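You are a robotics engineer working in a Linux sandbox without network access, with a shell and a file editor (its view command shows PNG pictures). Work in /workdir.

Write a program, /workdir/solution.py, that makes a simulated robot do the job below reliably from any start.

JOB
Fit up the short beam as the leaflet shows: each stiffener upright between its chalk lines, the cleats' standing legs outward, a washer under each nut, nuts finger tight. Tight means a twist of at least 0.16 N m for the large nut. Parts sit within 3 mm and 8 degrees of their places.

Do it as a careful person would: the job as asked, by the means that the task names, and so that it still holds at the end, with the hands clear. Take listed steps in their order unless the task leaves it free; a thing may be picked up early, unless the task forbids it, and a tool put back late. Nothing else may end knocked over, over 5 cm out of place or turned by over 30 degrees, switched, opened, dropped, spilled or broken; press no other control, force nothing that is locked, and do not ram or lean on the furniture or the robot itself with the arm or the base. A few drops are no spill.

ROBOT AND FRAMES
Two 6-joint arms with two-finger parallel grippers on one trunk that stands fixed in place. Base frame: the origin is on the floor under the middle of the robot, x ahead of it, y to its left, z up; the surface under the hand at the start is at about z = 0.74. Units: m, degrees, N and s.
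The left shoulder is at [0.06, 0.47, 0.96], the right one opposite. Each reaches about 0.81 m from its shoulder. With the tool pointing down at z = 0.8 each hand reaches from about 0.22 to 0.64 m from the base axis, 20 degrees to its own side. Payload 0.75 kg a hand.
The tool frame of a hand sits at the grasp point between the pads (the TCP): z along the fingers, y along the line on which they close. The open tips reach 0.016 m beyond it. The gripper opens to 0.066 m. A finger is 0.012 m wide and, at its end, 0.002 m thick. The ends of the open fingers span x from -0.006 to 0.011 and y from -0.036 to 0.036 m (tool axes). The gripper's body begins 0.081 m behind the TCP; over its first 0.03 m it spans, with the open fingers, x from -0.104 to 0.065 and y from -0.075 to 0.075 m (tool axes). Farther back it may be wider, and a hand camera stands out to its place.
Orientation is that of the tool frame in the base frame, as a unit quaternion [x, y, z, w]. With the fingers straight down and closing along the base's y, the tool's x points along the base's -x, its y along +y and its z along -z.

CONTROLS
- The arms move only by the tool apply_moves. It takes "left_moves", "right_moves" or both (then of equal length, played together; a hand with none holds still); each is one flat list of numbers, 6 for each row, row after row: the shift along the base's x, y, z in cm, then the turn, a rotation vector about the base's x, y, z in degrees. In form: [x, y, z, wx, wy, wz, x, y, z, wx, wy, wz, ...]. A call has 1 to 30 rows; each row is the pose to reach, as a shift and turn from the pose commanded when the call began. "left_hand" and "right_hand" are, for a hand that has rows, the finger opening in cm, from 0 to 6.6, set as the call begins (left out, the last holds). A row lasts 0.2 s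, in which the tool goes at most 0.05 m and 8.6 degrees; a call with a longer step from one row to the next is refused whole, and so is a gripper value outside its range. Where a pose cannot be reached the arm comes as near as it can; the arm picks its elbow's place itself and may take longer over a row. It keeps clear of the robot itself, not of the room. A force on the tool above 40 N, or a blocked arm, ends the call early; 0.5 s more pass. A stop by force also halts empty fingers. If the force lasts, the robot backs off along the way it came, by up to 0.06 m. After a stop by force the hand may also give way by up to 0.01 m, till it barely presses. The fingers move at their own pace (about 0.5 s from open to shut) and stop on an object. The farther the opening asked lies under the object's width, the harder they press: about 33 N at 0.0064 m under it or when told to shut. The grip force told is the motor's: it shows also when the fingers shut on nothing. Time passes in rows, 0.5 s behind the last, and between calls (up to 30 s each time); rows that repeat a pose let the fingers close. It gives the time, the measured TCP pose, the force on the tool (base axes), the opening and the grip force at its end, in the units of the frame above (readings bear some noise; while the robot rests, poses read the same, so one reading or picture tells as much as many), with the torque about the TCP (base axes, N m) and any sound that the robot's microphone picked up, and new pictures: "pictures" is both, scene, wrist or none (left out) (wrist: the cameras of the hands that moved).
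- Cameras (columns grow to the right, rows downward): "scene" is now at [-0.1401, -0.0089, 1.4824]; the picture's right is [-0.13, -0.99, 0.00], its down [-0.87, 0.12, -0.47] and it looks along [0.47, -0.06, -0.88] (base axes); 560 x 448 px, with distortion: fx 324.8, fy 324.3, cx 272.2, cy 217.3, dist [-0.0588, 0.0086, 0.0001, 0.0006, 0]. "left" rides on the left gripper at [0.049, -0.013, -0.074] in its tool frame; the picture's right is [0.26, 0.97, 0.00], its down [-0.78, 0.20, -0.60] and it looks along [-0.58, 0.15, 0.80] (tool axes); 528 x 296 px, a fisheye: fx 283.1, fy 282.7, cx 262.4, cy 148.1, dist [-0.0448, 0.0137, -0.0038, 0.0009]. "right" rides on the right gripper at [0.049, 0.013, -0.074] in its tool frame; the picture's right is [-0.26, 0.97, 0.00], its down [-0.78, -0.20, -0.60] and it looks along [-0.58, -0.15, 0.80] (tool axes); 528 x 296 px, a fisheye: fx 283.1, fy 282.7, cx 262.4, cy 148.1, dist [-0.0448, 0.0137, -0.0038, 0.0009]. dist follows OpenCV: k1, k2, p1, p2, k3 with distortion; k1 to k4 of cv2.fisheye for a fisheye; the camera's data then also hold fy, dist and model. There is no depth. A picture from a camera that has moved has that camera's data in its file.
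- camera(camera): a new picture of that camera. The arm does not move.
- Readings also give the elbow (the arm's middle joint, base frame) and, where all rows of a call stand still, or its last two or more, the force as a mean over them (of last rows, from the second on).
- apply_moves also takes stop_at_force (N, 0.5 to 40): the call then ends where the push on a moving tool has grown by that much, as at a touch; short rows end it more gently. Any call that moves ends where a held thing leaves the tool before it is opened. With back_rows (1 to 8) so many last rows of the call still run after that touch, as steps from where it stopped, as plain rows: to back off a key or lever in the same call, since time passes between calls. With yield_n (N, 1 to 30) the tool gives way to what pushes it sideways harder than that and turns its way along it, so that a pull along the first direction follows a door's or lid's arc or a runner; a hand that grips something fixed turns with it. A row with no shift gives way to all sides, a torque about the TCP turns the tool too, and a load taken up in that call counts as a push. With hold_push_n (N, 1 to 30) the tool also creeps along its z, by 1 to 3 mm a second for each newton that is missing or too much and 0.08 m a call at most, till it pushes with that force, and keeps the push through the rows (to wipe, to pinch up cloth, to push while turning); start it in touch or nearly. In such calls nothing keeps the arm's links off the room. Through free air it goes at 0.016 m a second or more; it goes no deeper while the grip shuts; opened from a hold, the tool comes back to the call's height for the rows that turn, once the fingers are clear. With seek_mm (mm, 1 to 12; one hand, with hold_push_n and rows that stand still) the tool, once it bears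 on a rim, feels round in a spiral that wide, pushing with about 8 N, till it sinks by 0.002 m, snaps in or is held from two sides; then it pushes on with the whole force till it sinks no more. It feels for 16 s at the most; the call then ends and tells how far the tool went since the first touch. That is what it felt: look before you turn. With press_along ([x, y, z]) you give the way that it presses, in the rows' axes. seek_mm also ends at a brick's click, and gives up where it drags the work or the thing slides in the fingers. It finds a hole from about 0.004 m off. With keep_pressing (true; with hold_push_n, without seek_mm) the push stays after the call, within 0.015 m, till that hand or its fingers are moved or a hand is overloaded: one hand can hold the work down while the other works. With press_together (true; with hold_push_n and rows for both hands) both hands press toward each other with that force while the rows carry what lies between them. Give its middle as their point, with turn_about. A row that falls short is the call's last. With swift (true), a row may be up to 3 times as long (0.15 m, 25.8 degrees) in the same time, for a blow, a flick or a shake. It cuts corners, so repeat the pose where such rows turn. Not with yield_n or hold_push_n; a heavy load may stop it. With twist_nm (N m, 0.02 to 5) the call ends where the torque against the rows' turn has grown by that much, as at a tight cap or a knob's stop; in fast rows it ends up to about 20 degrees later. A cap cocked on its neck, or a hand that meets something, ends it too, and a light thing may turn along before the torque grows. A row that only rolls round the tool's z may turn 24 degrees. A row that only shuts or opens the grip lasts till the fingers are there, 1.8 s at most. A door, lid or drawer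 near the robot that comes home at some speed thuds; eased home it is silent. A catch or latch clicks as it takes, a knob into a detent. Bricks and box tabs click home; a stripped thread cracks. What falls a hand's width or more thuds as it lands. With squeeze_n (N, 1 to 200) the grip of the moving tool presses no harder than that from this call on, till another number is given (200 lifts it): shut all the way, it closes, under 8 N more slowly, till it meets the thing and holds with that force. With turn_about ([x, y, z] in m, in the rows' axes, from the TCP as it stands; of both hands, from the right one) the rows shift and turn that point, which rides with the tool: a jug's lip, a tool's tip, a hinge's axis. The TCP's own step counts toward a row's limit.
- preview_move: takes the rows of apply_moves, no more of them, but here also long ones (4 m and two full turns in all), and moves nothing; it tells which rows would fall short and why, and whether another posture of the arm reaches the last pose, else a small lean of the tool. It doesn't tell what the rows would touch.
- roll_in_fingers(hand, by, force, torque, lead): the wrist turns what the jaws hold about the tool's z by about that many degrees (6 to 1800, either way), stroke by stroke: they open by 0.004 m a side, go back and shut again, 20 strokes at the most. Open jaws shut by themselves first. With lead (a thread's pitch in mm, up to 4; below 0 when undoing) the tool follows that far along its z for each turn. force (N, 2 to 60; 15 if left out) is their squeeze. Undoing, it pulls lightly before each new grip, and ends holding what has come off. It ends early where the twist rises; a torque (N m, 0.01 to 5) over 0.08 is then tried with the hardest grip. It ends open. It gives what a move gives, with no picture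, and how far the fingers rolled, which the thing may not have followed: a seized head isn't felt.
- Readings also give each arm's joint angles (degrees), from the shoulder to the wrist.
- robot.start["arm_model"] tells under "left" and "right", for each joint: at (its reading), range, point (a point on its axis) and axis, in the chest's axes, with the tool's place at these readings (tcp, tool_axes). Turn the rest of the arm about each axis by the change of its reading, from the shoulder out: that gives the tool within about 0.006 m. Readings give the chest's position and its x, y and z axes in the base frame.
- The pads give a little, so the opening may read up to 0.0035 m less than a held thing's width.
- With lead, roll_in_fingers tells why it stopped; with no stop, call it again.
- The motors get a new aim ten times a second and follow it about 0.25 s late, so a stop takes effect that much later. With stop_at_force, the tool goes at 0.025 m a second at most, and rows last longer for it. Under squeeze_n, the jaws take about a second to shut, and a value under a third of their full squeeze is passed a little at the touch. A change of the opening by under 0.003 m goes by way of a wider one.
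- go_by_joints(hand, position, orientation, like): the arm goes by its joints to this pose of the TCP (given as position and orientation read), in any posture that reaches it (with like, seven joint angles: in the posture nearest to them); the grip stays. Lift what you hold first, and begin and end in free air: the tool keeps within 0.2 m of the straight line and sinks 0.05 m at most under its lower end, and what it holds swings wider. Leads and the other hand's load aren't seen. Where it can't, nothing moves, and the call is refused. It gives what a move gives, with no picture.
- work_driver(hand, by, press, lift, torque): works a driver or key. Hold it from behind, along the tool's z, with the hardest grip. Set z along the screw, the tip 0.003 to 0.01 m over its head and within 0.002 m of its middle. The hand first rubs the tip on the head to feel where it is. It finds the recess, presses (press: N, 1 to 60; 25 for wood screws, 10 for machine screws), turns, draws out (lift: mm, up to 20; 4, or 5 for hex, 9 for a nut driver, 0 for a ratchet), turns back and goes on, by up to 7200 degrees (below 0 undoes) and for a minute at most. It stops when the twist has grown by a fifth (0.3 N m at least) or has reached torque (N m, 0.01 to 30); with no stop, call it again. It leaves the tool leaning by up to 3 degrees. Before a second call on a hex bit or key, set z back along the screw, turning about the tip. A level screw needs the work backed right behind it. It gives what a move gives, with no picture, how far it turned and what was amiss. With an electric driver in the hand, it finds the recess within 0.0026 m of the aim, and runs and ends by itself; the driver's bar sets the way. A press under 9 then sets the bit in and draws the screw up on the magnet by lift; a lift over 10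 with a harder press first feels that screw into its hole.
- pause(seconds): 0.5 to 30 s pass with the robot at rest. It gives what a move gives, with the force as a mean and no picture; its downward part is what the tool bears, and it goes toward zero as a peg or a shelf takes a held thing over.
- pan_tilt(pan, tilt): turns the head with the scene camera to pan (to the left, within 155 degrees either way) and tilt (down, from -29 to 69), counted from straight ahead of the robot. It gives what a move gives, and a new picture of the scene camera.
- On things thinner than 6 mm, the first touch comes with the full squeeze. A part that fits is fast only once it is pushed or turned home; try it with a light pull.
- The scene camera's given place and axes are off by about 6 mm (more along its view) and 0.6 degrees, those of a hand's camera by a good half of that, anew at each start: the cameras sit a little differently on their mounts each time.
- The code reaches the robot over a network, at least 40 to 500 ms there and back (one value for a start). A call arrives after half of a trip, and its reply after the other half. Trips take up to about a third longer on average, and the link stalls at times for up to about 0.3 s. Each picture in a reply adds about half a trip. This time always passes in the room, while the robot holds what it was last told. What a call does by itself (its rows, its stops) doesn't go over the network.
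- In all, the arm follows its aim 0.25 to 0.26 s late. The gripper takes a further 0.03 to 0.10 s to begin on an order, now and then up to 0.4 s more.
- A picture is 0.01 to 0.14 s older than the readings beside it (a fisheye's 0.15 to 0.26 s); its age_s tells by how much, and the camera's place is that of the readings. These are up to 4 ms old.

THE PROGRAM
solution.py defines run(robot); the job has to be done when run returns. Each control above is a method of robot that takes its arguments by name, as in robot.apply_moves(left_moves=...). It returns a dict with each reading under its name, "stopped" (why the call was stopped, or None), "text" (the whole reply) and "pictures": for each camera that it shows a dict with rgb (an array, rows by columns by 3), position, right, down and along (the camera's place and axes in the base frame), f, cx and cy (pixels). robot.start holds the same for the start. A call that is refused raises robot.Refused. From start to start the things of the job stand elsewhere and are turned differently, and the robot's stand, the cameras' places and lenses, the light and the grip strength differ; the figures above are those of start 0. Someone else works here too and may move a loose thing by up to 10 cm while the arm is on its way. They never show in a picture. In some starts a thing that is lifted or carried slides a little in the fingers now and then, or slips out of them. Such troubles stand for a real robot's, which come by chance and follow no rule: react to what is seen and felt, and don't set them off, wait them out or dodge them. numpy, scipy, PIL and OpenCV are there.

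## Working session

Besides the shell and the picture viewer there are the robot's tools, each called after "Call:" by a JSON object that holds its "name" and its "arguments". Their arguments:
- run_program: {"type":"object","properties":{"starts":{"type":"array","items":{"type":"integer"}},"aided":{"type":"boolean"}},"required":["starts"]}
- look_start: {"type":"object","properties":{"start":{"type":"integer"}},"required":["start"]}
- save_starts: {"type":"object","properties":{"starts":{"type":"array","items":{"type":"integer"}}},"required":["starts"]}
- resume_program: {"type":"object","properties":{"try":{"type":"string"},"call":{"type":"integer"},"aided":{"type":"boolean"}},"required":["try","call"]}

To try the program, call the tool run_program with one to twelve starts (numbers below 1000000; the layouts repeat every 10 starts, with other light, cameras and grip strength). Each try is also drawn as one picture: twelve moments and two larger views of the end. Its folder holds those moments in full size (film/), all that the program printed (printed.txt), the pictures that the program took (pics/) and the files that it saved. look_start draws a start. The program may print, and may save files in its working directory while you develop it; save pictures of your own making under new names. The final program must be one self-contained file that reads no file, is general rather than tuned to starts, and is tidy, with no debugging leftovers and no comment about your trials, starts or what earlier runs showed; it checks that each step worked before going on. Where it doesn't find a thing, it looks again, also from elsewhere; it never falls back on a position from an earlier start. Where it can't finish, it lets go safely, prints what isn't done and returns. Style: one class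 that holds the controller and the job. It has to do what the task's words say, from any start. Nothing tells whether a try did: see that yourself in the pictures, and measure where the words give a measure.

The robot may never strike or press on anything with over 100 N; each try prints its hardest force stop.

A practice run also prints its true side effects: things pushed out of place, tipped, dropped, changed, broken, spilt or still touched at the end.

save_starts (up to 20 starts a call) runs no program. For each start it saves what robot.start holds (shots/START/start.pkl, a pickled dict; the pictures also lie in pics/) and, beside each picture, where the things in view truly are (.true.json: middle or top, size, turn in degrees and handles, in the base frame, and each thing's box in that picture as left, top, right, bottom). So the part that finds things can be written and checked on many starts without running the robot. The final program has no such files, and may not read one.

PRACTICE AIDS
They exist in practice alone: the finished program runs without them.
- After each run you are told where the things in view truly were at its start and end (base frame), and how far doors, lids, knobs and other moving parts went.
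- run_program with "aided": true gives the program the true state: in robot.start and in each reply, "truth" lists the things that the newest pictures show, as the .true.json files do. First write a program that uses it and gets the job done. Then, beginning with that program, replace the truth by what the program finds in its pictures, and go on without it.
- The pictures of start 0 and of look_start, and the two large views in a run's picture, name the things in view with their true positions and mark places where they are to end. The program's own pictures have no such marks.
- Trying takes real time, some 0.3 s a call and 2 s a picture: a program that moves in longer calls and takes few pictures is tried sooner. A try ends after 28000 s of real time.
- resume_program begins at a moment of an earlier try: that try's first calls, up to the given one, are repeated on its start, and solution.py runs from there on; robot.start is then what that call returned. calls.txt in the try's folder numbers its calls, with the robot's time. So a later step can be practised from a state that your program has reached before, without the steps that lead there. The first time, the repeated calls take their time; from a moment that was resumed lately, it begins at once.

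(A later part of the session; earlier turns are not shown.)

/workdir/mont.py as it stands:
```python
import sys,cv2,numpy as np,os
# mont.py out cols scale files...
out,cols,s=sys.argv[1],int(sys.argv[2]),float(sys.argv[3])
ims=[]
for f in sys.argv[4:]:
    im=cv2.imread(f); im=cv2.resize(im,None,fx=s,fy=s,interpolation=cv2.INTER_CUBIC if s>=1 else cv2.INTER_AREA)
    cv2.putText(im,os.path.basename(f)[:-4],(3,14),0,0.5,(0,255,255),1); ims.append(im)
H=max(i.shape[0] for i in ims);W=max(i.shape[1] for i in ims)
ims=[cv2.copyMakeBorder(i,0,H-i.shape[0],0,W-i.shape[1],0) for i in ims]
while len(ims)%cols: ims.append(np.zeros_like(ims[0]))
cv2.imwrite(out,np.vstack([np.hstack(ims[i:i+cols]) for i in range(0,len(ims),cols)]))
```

View /workdir/v/a.png

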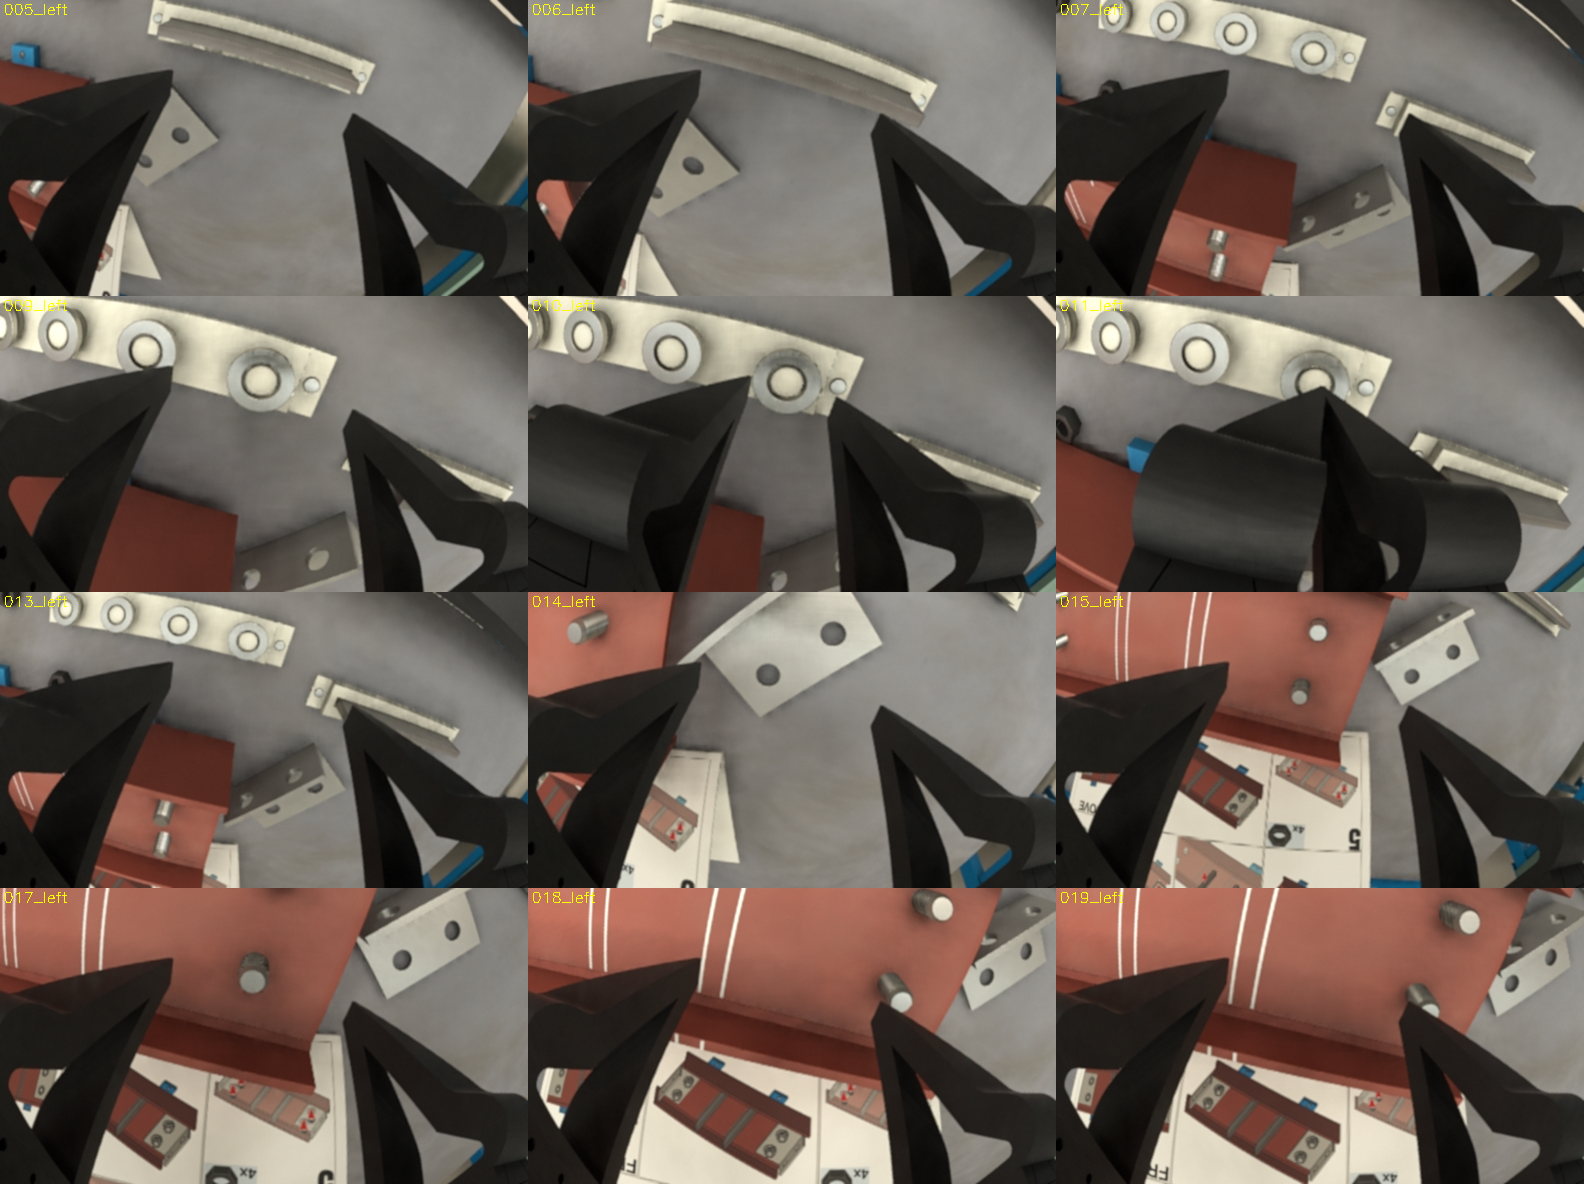

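View /workdir/v/b.png

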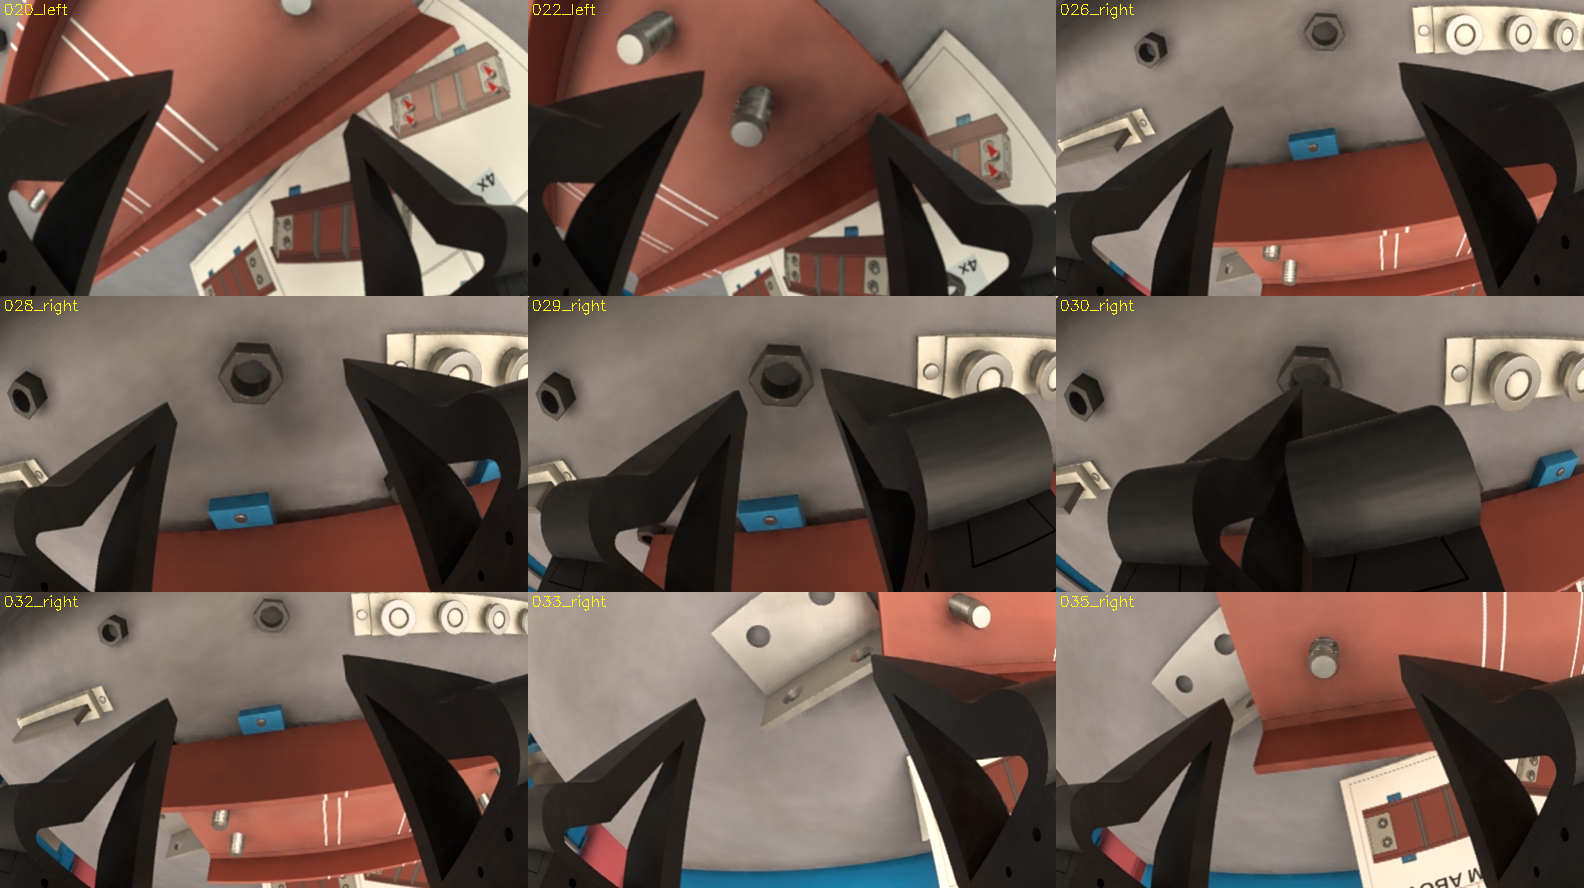

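View /workdir/v/c.png

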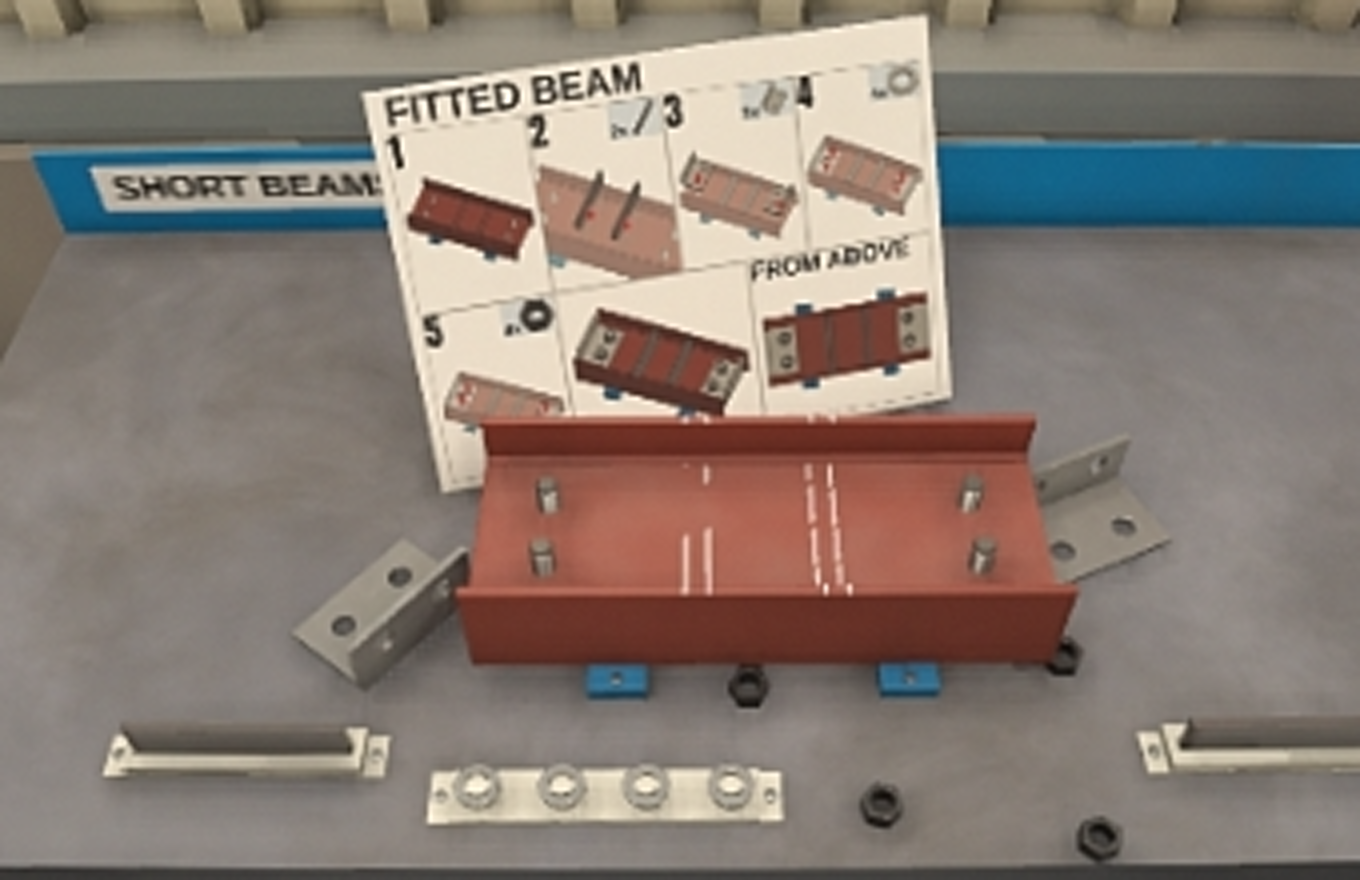

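```bash
cd /workdir; cat > geo.py <<'E'
import numpy as np, cv2, json, pickle
from scipy.spatial.transform import Rotation as Rot
class Cam:
    def __init__(s,p):
        s.t=np.array(p['position'],float); R=np.array([p['right'],p['down'],p['along']],float).T
        u,_,v=np.linalg.svd(R); s.R=u@v
        s.f=np.array([p['f'],p['fy']]); s.c=np.array([p['cx'],p['cy']]); s.d=np.array(p['dist']); s.fish=p['model']=='fisheye'
        s.rgb=p.get('rgb')
    def projc(s,X):
        X=np.atleast_2d(X)
        if s.fish:
            r=np.hypot(X[:,0],X[:,1])+1e-12; th=np.arctan2(r,X[:,2]); t2=th*th; k=s.d
            td=th*(1+t2*(k[0]+t2*(k[1]+t2*(k[2]+t2*k[3]))))
            return X[:,:2]*(td/r)[:,None]*s.f+s.c
        x=X[:,0]/X[:,2];y=X[:,1]/X[:,2];r2=x*x+y*y;k1,k2,p1,p2,k3=s.d
        g=1+r2*(k1+r2*(k2+r2*k3))
        return np.c_[x*g+2*p1*x*y+p2*(r2+2*x*x),y*g+p1*(r2+2*y*y)+2*p2*x*y]*s.f+s.c
    def proj(s,X): return s.projc((np.atleast_2d(X)-s.t)@s.R)
    def rayc(s,uv):
        uv=np.atleast_2d(uv).astype(float); K=np.array([[s.f[0],0,s.c[0]],[0,s.f[1],s.c[1]],[0,0,1]])
        if s.fish: n=cv2.fisheye.undistortPoints(uv[:,None],K,s.d)[:,0]
        else: n=cv2.undistortPointsIter(uv[:,None],K,s.d,None,None,(3,30,1e-9))[:,0]
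        d=np.c_[n,np.ones(len(n))]; return d/np.linalg.norm(d,axis=1)[:,None]
    def ray(s,uv): return s.rayc(uv)@s.R.T
    def onz(s,uv,z):
        d=s.ray(uv); return s.t+d*((z-s.t[2])/d[:,2])[:,None]
def load(f):
    p=json.load(open(f[:-4]+'.json')); p['rgb']=cv2.imread(f)[:,:,::-1].copy(); return Cam(p)
E
python3 - <<'E'
from geo import *
np.set_printoptions(precision=4,suppress=True)
c=load('runs/003_start0/pics/004_scene.png')
def P(x,y): return [(x+.5)/4-.5+100,(y+.5)/4-.5+90]
print('washers',c.onz([P(477,787),P(562,787),P(646,787),P(731,787)],0.76))
print('nuts',c.onz([P(881,803),P(1100,836)],0.75))
print('bottom',c.onz([P(473,662),P(1052,662)],0.74))
for z in (0.81,0.82,0.83): print(z,c.onz([P(458,597),P(1076,595),P(481,419),P(1034,417)],z))
for z in (0.78,0.785,0.79): print('web',z,c.onz([P(490,457),P(1027,457),P(685,590),P(708,590),P(810,470),P(830,470)],z))
for z in (0.81,0.82): print('stud',z,c.onz([P(545,483),P(540,545),P(972,481),P(984,543)],z))
print('clamps',c.onz([P(617,680),P(909,678)],0.75))
print('rack',c.onz([P(430,772),P(783,772),P(428,820),P(783,820),P(441,796),P(770,796)],0.744))
print('holder',c.onz([P(118,752),P(378,753)],0.744))
print('leaf',c.onz([P(442,490),P(951,400)],0.74))
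E
```

```text
washers [[ 0.2639  0.1337  0.76  ]
 [ 0.264   0.08    0.76  ]
 [ 0.264   0.027   0.76  ]
 [ 0.2639 -0.0265  0.76  ]]
nuts [[ 0.2575 -0.1216  0.75  ]
 [ 0.2336 -0.2568  0.75  ]]
bottom [[ 0.371   0.1499  0.74  ]
 [ 0.37   -0.2527  0.74  ]]
0.81 [[ 0.3758  0.1511  0.81  ]
 [ 0.3765 -0.2547  0.81  ]
 [ 0.5377  0.1525  0.81  ]
 [ 0.5392 -0.2549  0.81  ]]
0.82 [[ 0.3685  0.1489  0.82  ]
 [ 0.3692 -0.251   0.82  ]
 [ 0.5281  0.1503  0.82  ]
 [ 0.5296 -0.2512  0.82  ]]
0.83 [[ 0.3612  0.1467  0.83  ]
 [ 0.3619 -0.2473  0.83  ]
 [ 0.5184  0.1481  0.83  ]
 [ 0.5199 -0.2475  0.83  ]]
web 0.78 [[ 0.5272  0.1484  0.78  ]
 [ 0.5266 -0.2535  0.78  ]
 [ 0.4035  0.0025  0.78  ]
 [ 0.4035 -0.0133  0.78  ]
 [ 0.5137 -0.0899  0.78  ]
 [ 0.5137 -0.1047  0.78  ]]
web 0.785 [[ 0.5227  0.1474  0.785 ]
 [ 0.522  -0.2518  0.785 ]
 [ 0.3998  0.0025  0.785 ]
 [ 0.3998 -0.0132  0.785 ]
 [ 0.5092 -0.0893  0.785 ]
 [ 0.5092 -0.104   0.785 ]]
web 0.79 [[ 0.5181  0.1463  0.79  ]
 [ 0.5175 -0.25    0.79  ]
 [ 0.3961  0.0025  0.79  ]
 [ 0.3961 -0.0131  0.79  ]
 [ 0.5048 -0.0887  0.79  ]
 [ 0.5047 -0.1033  0.79  ]]
stud 0.81 [[ 0.475   0.101   0.81  ]
 [ 0.4193  0.1004  0.81  ]
 [ 0.4764 -0.2     0.81  ]
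 [ 0.4204 -0.2002  0.81  ]]
stud 0.82 [[ 0.4663  0.0995  0.82  ]
 [ 0.4113  0.099   0.82  ]
 [ 0.4676 -0.1971  0.82  ]
 [ 0.4125 -0.1973  0.82  ]]
clamps [[ 0.3499  0.0486  0.75  ]
 [ 0.351  -0.1495  0.75  ]]
rack [[ 0.2831  0.1683  0.744 ]
 [ 0.2831 -0.061   0.744 ]
 [ 0.2489  0.1654  0.744 ]
 [ 0.249  -0.0594  0.744 ]
 [ 0.2658  0.1591  0.744 ]
 [ 0.2659 -0.0519  0.744 ]]
holder [[0.2965 0.3783 0.744 ]
 [0.297  0.2044 0.744 ]]
leaf [[ 0.5292  0.1905  0.74  ]
 [ 0.6264 -0.2156  0.74  ]]
```

```bash
cd /workdir; P=runs/003_start0/pics; python3 mont.py v/a.png 1 2.6 $P/006_left.png $P/017_left.png;  python3 mont.py v/b.png 1 2.6 $P/035_right.png $P/013_left.png
```

```text
(no output)
```

View /workdir/v/a.png

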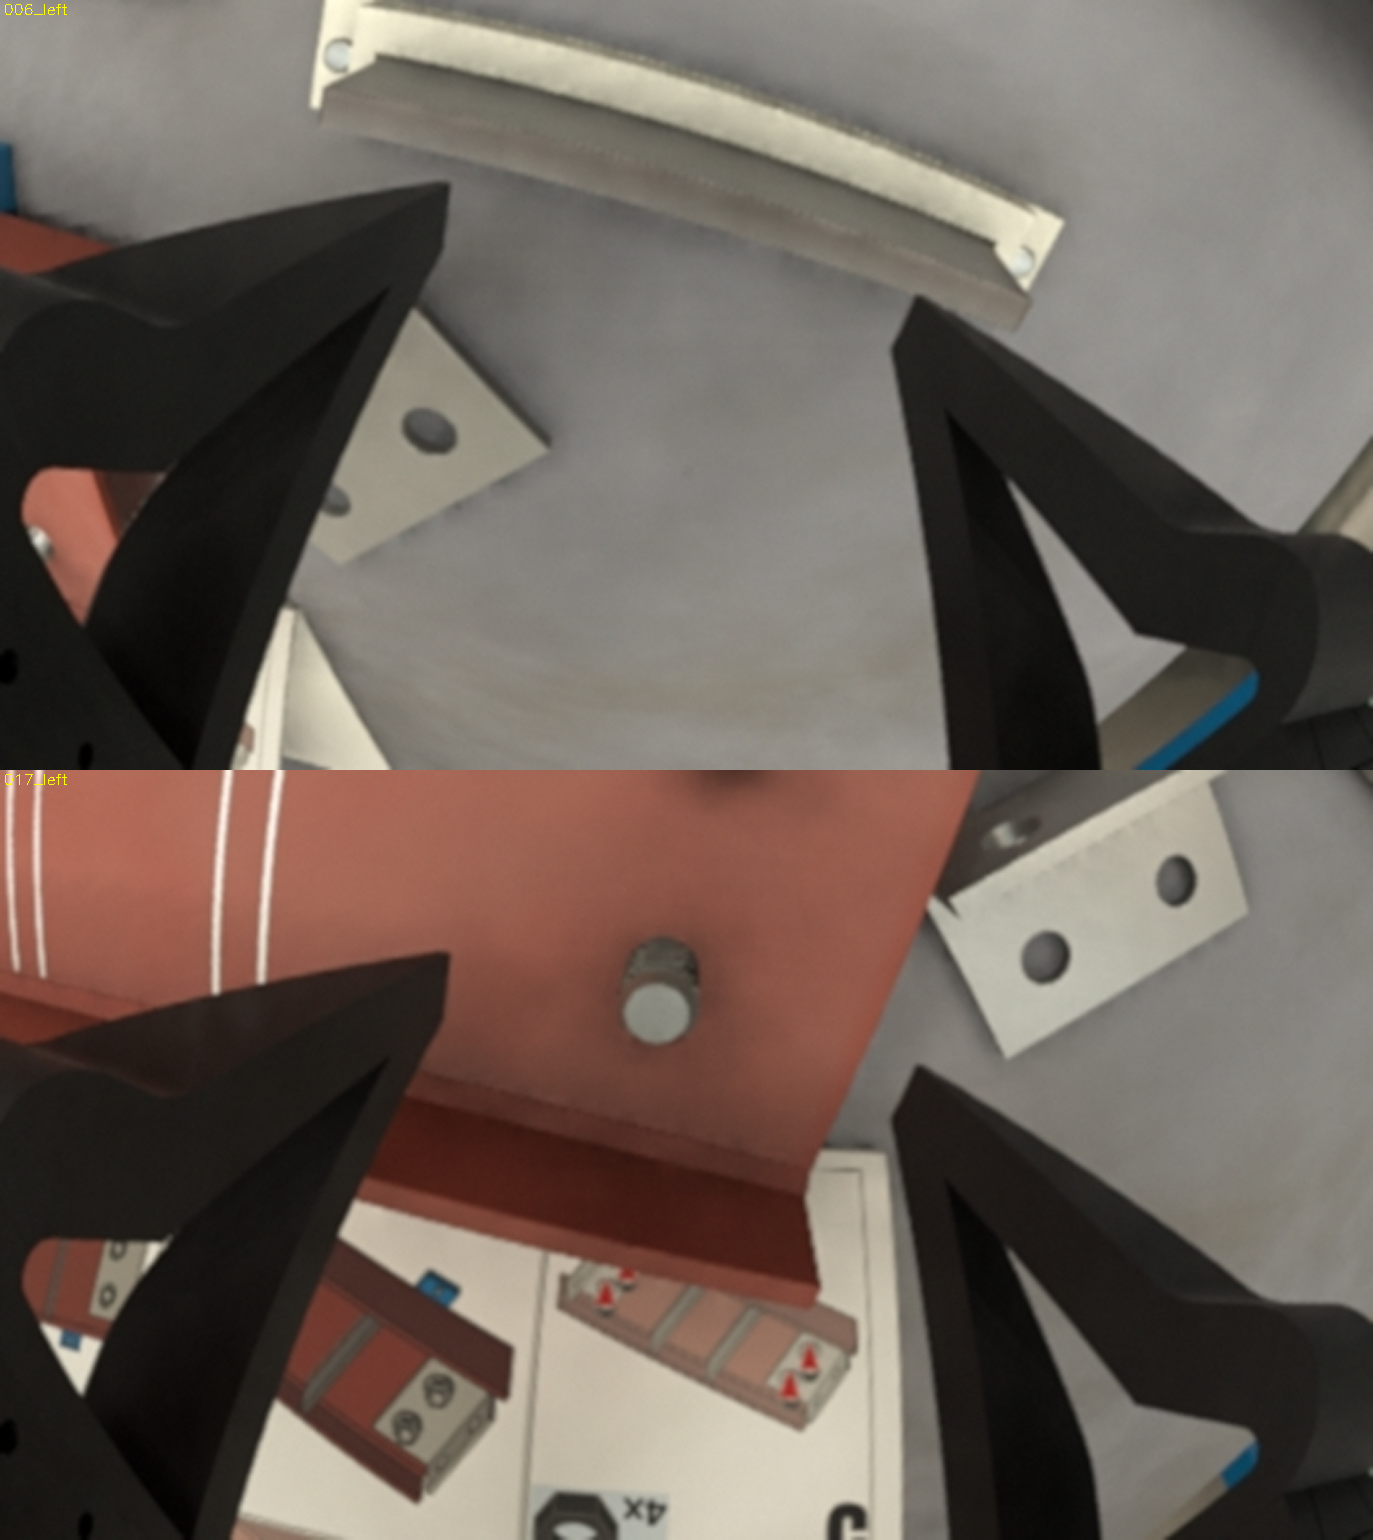

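View /workdir/v/b.png

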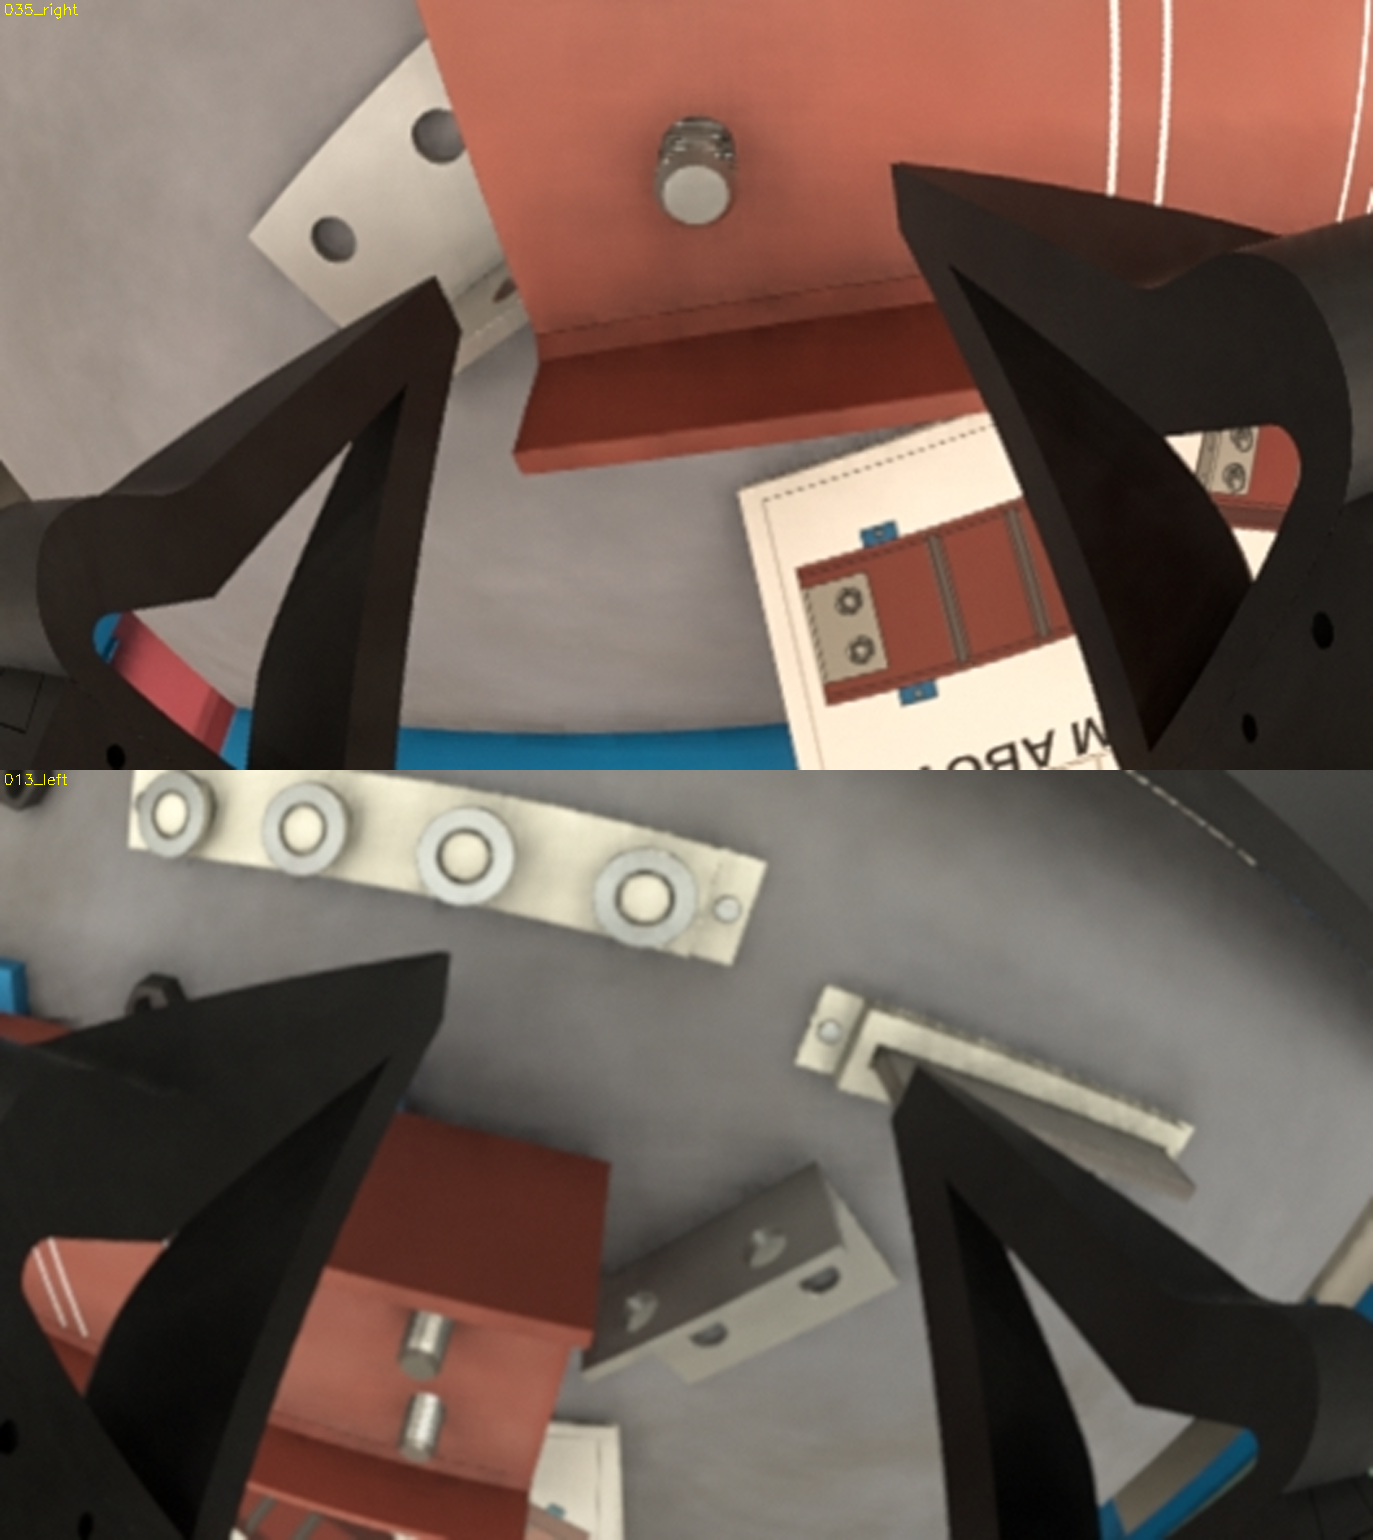

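```bash
cd /workdir; cat > kin.py <<'E'
import numpy as np
from scipy.spatial.transform import Rotation as Rot
SIDE={'left':1,'right':-1}
def rx(a): c,s=np.cos(a),np.sin(a); return np.array([[1,0,0],[0,c,-s],[0,s,c]])
def ry(a): c,s=np.cos(a),np.sin(a); return np.array([[c,0,s],[0,1,0],[-s,0,c]])
def rz(a): c,s=np.cos(a),np.sin(a); return np.array([[c,-s,0],[s,c,0],[0,0,1]])
def T(R=np.eye(3),t=(0,0,0)):
    M=np.eye(4); M[:3,:3]=R; M[:3,3]=t; return M
def inv(M): return T(M[:3,:3].T,-M[:3,:3].T@M[:3,3])
UP=np.array([0.05955,0,0.3]); FORE=0.3; HAND=0.1997
TOOL=np.array([[0,0,1.],[0,1,0],[-1,0,0]])
# q: waist, shoulder, elbow, roll, pitch, spin in the arm's own (unmirrored) sense, radians
def qof(hand,a):
    a=np.radians(np.array(a,float)); s=SIDE[hand]
    return np.array([-s*a[0],a[1],a[3]-np.pi/2,-s*a[4],a[5],-s*a[6]])
def fk(hand,q,frames=False):
    p0=np.array([0.06,0.47*SIDE[hand],0.96]); R0=rz(q[0]); R1=R0@ry(q[1]); p1=p0+R1@UP
    R2=R1@ry(q[2]); p2=p1+R2[:,0]*FORE; R3=R2@rx(q[3]); R4=R3@ry(q[4]); R5=R4@rx(q[5])
    M=T(R5@TOOL,p2+R5[:,0]*HAND)
    if frames: return M,np.array([p0,p0,p1,p2,p2,p2]),np.array([R0[:,2],R1[:,1],R2[:,1],R3[:,0],R4[:,1],R5[:,0]])
    return M
def ik(hand,M):
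    w=M[:3,3]-M[:3,2]*HAND-np.array([0.06,0.47*SIDE[hand],0.96])
    a=np.arctan2(w[1],w[0]); r=np.hypot(w[0],w[1]); d=np.linalg.norm(w); L=np.linalg.norm(UP)
    if d>L+FORE-1e-6: return None
    e=np.arctan2(w[2],r); b=np.arccos(np.clip((L*L+d*d-FORE**2)/(2*L*d),-1,1)); g=np.arccos(np.clip((FORE**2+d*d-L*L)/(2*FORE*d),-1,1))
    q1=np.arctan2(UP[2],UP[0])-(e+b); q2=(g-e)-q1
    W=(rz(a)@ry(q1+q2)).T@M[:3,:3]@TOOL.T
    return np.array([a,q1,q2,np.arctan2(W[1,0],-W[2,0]),np.arccos(np.clip(W[0,0],-1,1)),np.arctan2(W[0,1],W[0,2])])
def pose(p,yaw=0,tilt=0,roll=0):
    return T(rz(np.radians(yaw))@rx(np.radians(roll))@ry(np.radians(180-tilt)),p)
def read(r,h): return T(Rot.from_quat(r[h+'_orientation']).as_matrix(),r[h+'_position'])
def rv(R): return Rot.from_matrix(R).as_rotvec()
def ex(w): return Rot.from_rotvec(w).as_matrix()
E
cat > rec.py <<'E'
import pickle,cv2,time,numpy as np
class Rec:
    def __init__(s,robot):
        s._r=robot; s.start=robot.start; s.Refused=robot.Refused; s._f=open('log.pkl','wb'); s.n=0; s._put('start',{},robot.start)
    def _put(s,name,kw,r):
        r=dict(r); r['pictures']={k:{**{a:b for a,b in p.items() if a!='rgb'}} for k,p in r.get('pictures',{}).items()},
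        r['pictures']=r['pictures'][0]
        for k,p in s._last.items() if name!='start' else s.start['pictures'].items():
            r['pictures'][k]['png']=cv2.imencode('.png',p['rgb'][:,:,::-1])[1].tobytes()
        pickle.dump((name,kw,r),s._f); s._f.flush()
    def note(s,**kw): pickle.dump(('note',kw,None),s._f); s._f.flush()
    def __getattr__(s,name):
        def f(**kw):
            r=getattr(s._r,name)(**kw); s.n+=1; s._last=r.get('pictures',{}); s._put(name,kw,r); return r
        return f
def loadlog(f,rgb=True):
    out=[]; fh=open(f,'rb')
    while True:
        try: n,kw,r=pickle.load(fh)
        except (EOFError,pickle.UnpicklingError): return out
        if r and rgb:
            for p in r['pictures'].values(): p['rgb']=cv2.imdecode(np.frombuffer(p.pop('png'),np.uint8),1)[:,:,::-1].copy()
        out.append((n,kw,r))
E
python3 - <<'E'
from kin import *; import pickle
np.set_printoptions(precision=2,suppress=True)
L=pickle.load(open('runs/003_start0/log.pkl','rb'))
for r in L[::3]:
  for h in SIDE:
    q=qof(h,r[h+'_joint angles']); M=fk(h,q); N=read(r,h)
    print(h,(M[:3,3]-N[:3,3])*1000,np.degrees(rv(M[:3,:3]@N[:3,:3].T)),np.degrees(ik(h,N)-q), (fk(h,q,1)[1][2]-r[h+'_elbow'])*1000,r['chest position'])
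E
```

```text
left [ 0.26 -0.01  0.5 ] [-0.04 -0.13  0.01] [-0.02  0.04  0.07  0.01  0.03 -0.02] [-1.21  0.53 -1.46] [0.0, 0.0, 0.9599]
right [ 0.12  0.1  -0.13] [-0.02 -0.02  0.08] [-0.01 -0.04  0.02  0.03  0.01  0.07] [-1.28 -1.76 -1.4 ] [0.0, 0.0, 0.9599]
left [-0.03 -0.2   0.05] [-0.11  0.04  0.07] [-0.04  0.01 -0.    0.14  0.03 -0.05] [-0.4   0.83  0.58] [0.0, 0.0, 0.9599]
right [-0.18  0.14 -0.22] [0.13 0.16 0.13] [ 0.1  -0.07 -0.   -0.14 -0.08  0.23] [-0.18  1.95 -1.14] [0.0, 0.0, 0.9599]
left [-0.32  0.04 -0.31] [ 0.    0.15 -0.03] [-0.03 -0.05  0.02  0.18 -0.05 -0.18] [-1.23  0.37 -1.18] [0.0, 0.0, 0.9599]
right [-0.18  0.2  -0.11] [0.01 0.04 0.13] [-0.04  0.   -0.02 -0.02 -0.02  0.08] [-0.68  1.9  -1.33] [0.0, 0.0, 0.9599]
left [-0.29 -0.16 -0.23] [ 0.11  0.02 -0.05] [ 0.07 -0.08  0.07 -0.04 -0.1   0.04] [-1.55 -0.78  0.7 ] [0.0, 0.0, 0.9599]
right [ 0.09 -0.15  0.52] [ 0.02 -0.06  0.03] [ 0.07  0.02  0.08 -0.02 -0.05  0.09] [-1.19  2.04 -1.52] [0.0, 0.0, 0.9599]
left [0.39 0.33 0.13] [0.01 0.06 0.  ] [-0.06 -0.06  0.14  0.03 -0.13 -0.06] [-0.56  1.22 -0.18] [0.0, 0.0, 0.9599]
right [-0.1  -0.2   0.23] [0.02 0.06 0.03] [ 0.09 -0.01  0.05 -0.03 -0.09  0.11] [ 2.31 -1.7  -1.41] [0.0, 0.0, 0.9599]
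left [ 0.13  0.22 -0.38] [ 0.17  0.02 -0.1 ] [ 0.01 -0.81  1.55 -0.11 -0.87 -0.08] [ 0.69 -2.16 -0.56] [0.0, 0.0, 0.9599]
right [-0.   -0.3   0.13] [0.02 0.06 0.03] [ 0.12 -0.03  0.05 -0.03 -0.07  0.15] [ 2.31 -1.7  -1.41] [0.0, 0.0, 0.9599]
left [0.31 0.05 0.07] [-0.04 -0.08 -0.06] [-0.04 -0.01  0.02  0.04  0.06 -0.11] [ 1.82 -3.22 -2.3 ] [-0.0001, 0.0, 0.96]
right [ 0.03 -0.21  0.26] [0.03 0.07 0.14] [ 0.11 -0.05  0.08 -0.04 -0.1   0.25] [ 0.12 -1.75 -0.  ] [-0.0001, 0.0, 0.96]
left [-0.18  0.05 -0.1 ] [-0.03 -0.01 -0.08] [-0.05  0.04 -0.05  0.03  0.02 -0.14] [ 0.49  0.11 -1.56] [-0.0001, 0.0, 0.96]
right [-0.24  0.16  0.27] [-0.11  0.09  0.07] [-0.03 -0.03  0.13 -0.04 -0.24  0.08] [-0.45  0.86 -0.07] [-0.0001, 0.0, 0.96]
left [-0.37  0.17  0.07] [-0.04  0.09  0.02] [-0.08  0.01  0.01  0.03 -0.11 -0.07] [-2.62  1.14  0.81] [-0.0001, 0.0, 0.96]
right [ 0.11 -0.49 -0.43] [-0.06  0.07  0.01] [ 0.05 -0.07  0.03  0.04 -0.04  0.04] [ 1.74  0.64 -2.36] [-0.0001, 0.0, 0.96]
```

```bash
cd /workdir; cat > dev.py <<'E'
from kin import *
from rec import Rec
import time
np.set_printoptions(precision=2,suppress=True,linewidth=200)
class Dev:
    def __init__(s,robot):
        s.r=Rec(robot); s.last=robot.start; s.cmd={h:read(robot.start,h) for h in SIDE}
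    def sync(s,h,M):
        t=time.time(); s.last=s.r.go_by_joints(hand=h,position=M[:3,3].tolist(),orientation=Rot.from_matrix(M[:3,:3]).as_quat().tolist()); s.cmd[h]=M; s.rep(h,'sync',t); return s.last
    def rep(s,h,tag,t):
        r=s.last; M=s.cmd[h]; N=read(r,h); s.r.note(h=h,cmd=M,tag=tag)
        print(s.r.n,tag,h,M[:3,3]*1000,'e',(N[:3,3]-M[:3,3])*1000,'dq',np.degrees(qof(h,r[h+'_joint angles'])-ik(h,M)),'F',r[h+'_force'],r[h+'_moment'],r[h+'_grip_width'],r[h+'_finger_force'],r['stopped'],r['time_s'],round(time.time()-t,1),flush=True)
    def rows(s,h,Ms,tag='',grip=None,**kw):
        C=s.cmd[h]; rows=[]
        for M in Ms: rows+=list((M[:3,3]-C[:3,3])*100)+list(np.degrees(rv(M[:3,:3]@C[:3,:3].T)))
        if grip is not None: kw[h+'_hand']=grip*100
        t=time.time(); s.last=s.r.apply_moves(**{h+'_moves':[float(x) for x in rows]},**kw); s.cmd[h]=Ms[-1]; s.rep(h,tag,t); return s.last
    def go(s,h,M,pic='wrist',hold=2,v=0.03,pre=0,**kw):
        C=s.cmd[h]; q0,q1=ik(h,C),ik(h,M)
        n=int(max(np.linalg.norm(M[:3,3]-C[:3,3])/v,np.degrees(np.linalg.norm(rv(M[:3,:3]@C[:3,:3].T)))/7,0))+1
        Ms=[C]*pre+[T(ex(rv(M[:3,:3]@C[:3,:3].T)*i/n)@C[:3,:3],C[:3,3]+(M[:3,3]-C[:3,3])*i/n) for i in range(1,n+1)]+[M]*hold
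        assert all(ik(h,m) is not None for m in Ms)
        while len(Ms)>30: s.rows(h,Ms[:25],**kw); Ms=Ms[25:]
        return s.rows(h,Ms,pictures=pic,**kw)
def reach(h,M,m=0.592): return np.linalg.norm(M[:3,3]-M[:3,2]*HAND-np.array([0.06,0.47*SIDE[h],0.96]))<m
E
cat > solution.py <<'E'
import sys; sys.path.insert(0,'/workdir')
from dev import *
def run(robot):
    d=Dev(robot); R=d.r
    print(R.preview_move(left_moves=[0,0,0,0,0,0,60,0,0,0,0,0])['text'])
    th=[t for t in robot.start['truth'] if t['name']=='stiffener plate']
    bx=th[0]['centre'][0]+0.15; by=(th[0]['centre'][1]+th[1]['centre'][1])/2
    park={h:pose([0.25,0.43*SIDE[h],1.0]) for h in SIDE}
    for h in SIDE: print(d.sync(h,park[h])['text'])
    R.pan_tilt(pan=0,tilt=50)
    rng=np.random.default_rng(1)
    for h in SIDE:
        sg=SIDE[h]; n=0
        d.go(h,pose([0.35,0.25*sg+by,0.98]))
        while n<30:
            p=np.array([bx+rng.uniform(-0.2,0.0),by+sg*rng.uniform(0.03,0.3),rng.uniform(0.875,0.98)])
            M=pose(p,rng.uniform(-100,60)*sg,rng.uniform(-12,25),rng.uniform(-8,8))
            if not reach(h,M): continue
            look=M[:3,3]+M[:3,2]*(p[2]-0.78)
            if look[0]<bx-0.09 and abs(np.degrees(np.arctan2(-M[1,0],-M[0,0])))>40: continue
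            if abs(look[1]-by)>0.22 and abs(np.degrees(np.arctan2(-M[1,0],-M[0,0]))*sg+70)>30: continue
            try: d.go(h,M,grip=[0.066,0.066,0.045,0.025,0.008][n%5],tag='cal'); n+=1
            except AssertionError: pass
        d.go(h,pose([bx-0.05,by+0.15*sg,0.93]),grip=0.066)
        if h=='left':
            M=d.cmd[h]
            for ax in (0,1,2):
                for k in list(range(1,9))+list(range(6,-10,-2)):
                    N=M.copy(); N[ax,3]+=k*0.002; d.go(h,N,pic='none',hold=0,tag='fr%d'%ax)
                d.go(h,M,pic='none',hold=0); d.go(h,M,pic='none',hold=10); d.last=R.pause(seconds=5); d.rep(h,'pause',0)
        d.go(h,park[h],pic='none')
    d.go('left',pose([0.3,0.1,1.0],yaw=-90),pic='both')
    d.go('right',pose([0.3,-0.1,1.02],yaw=90,tilt=45),pic='both')
    d.go('left',pose([0.3,0.1,1.0],yaw=0),pic='none',grip=0.024); R.camera(camera='right')
E
```

```text
(no output)
```

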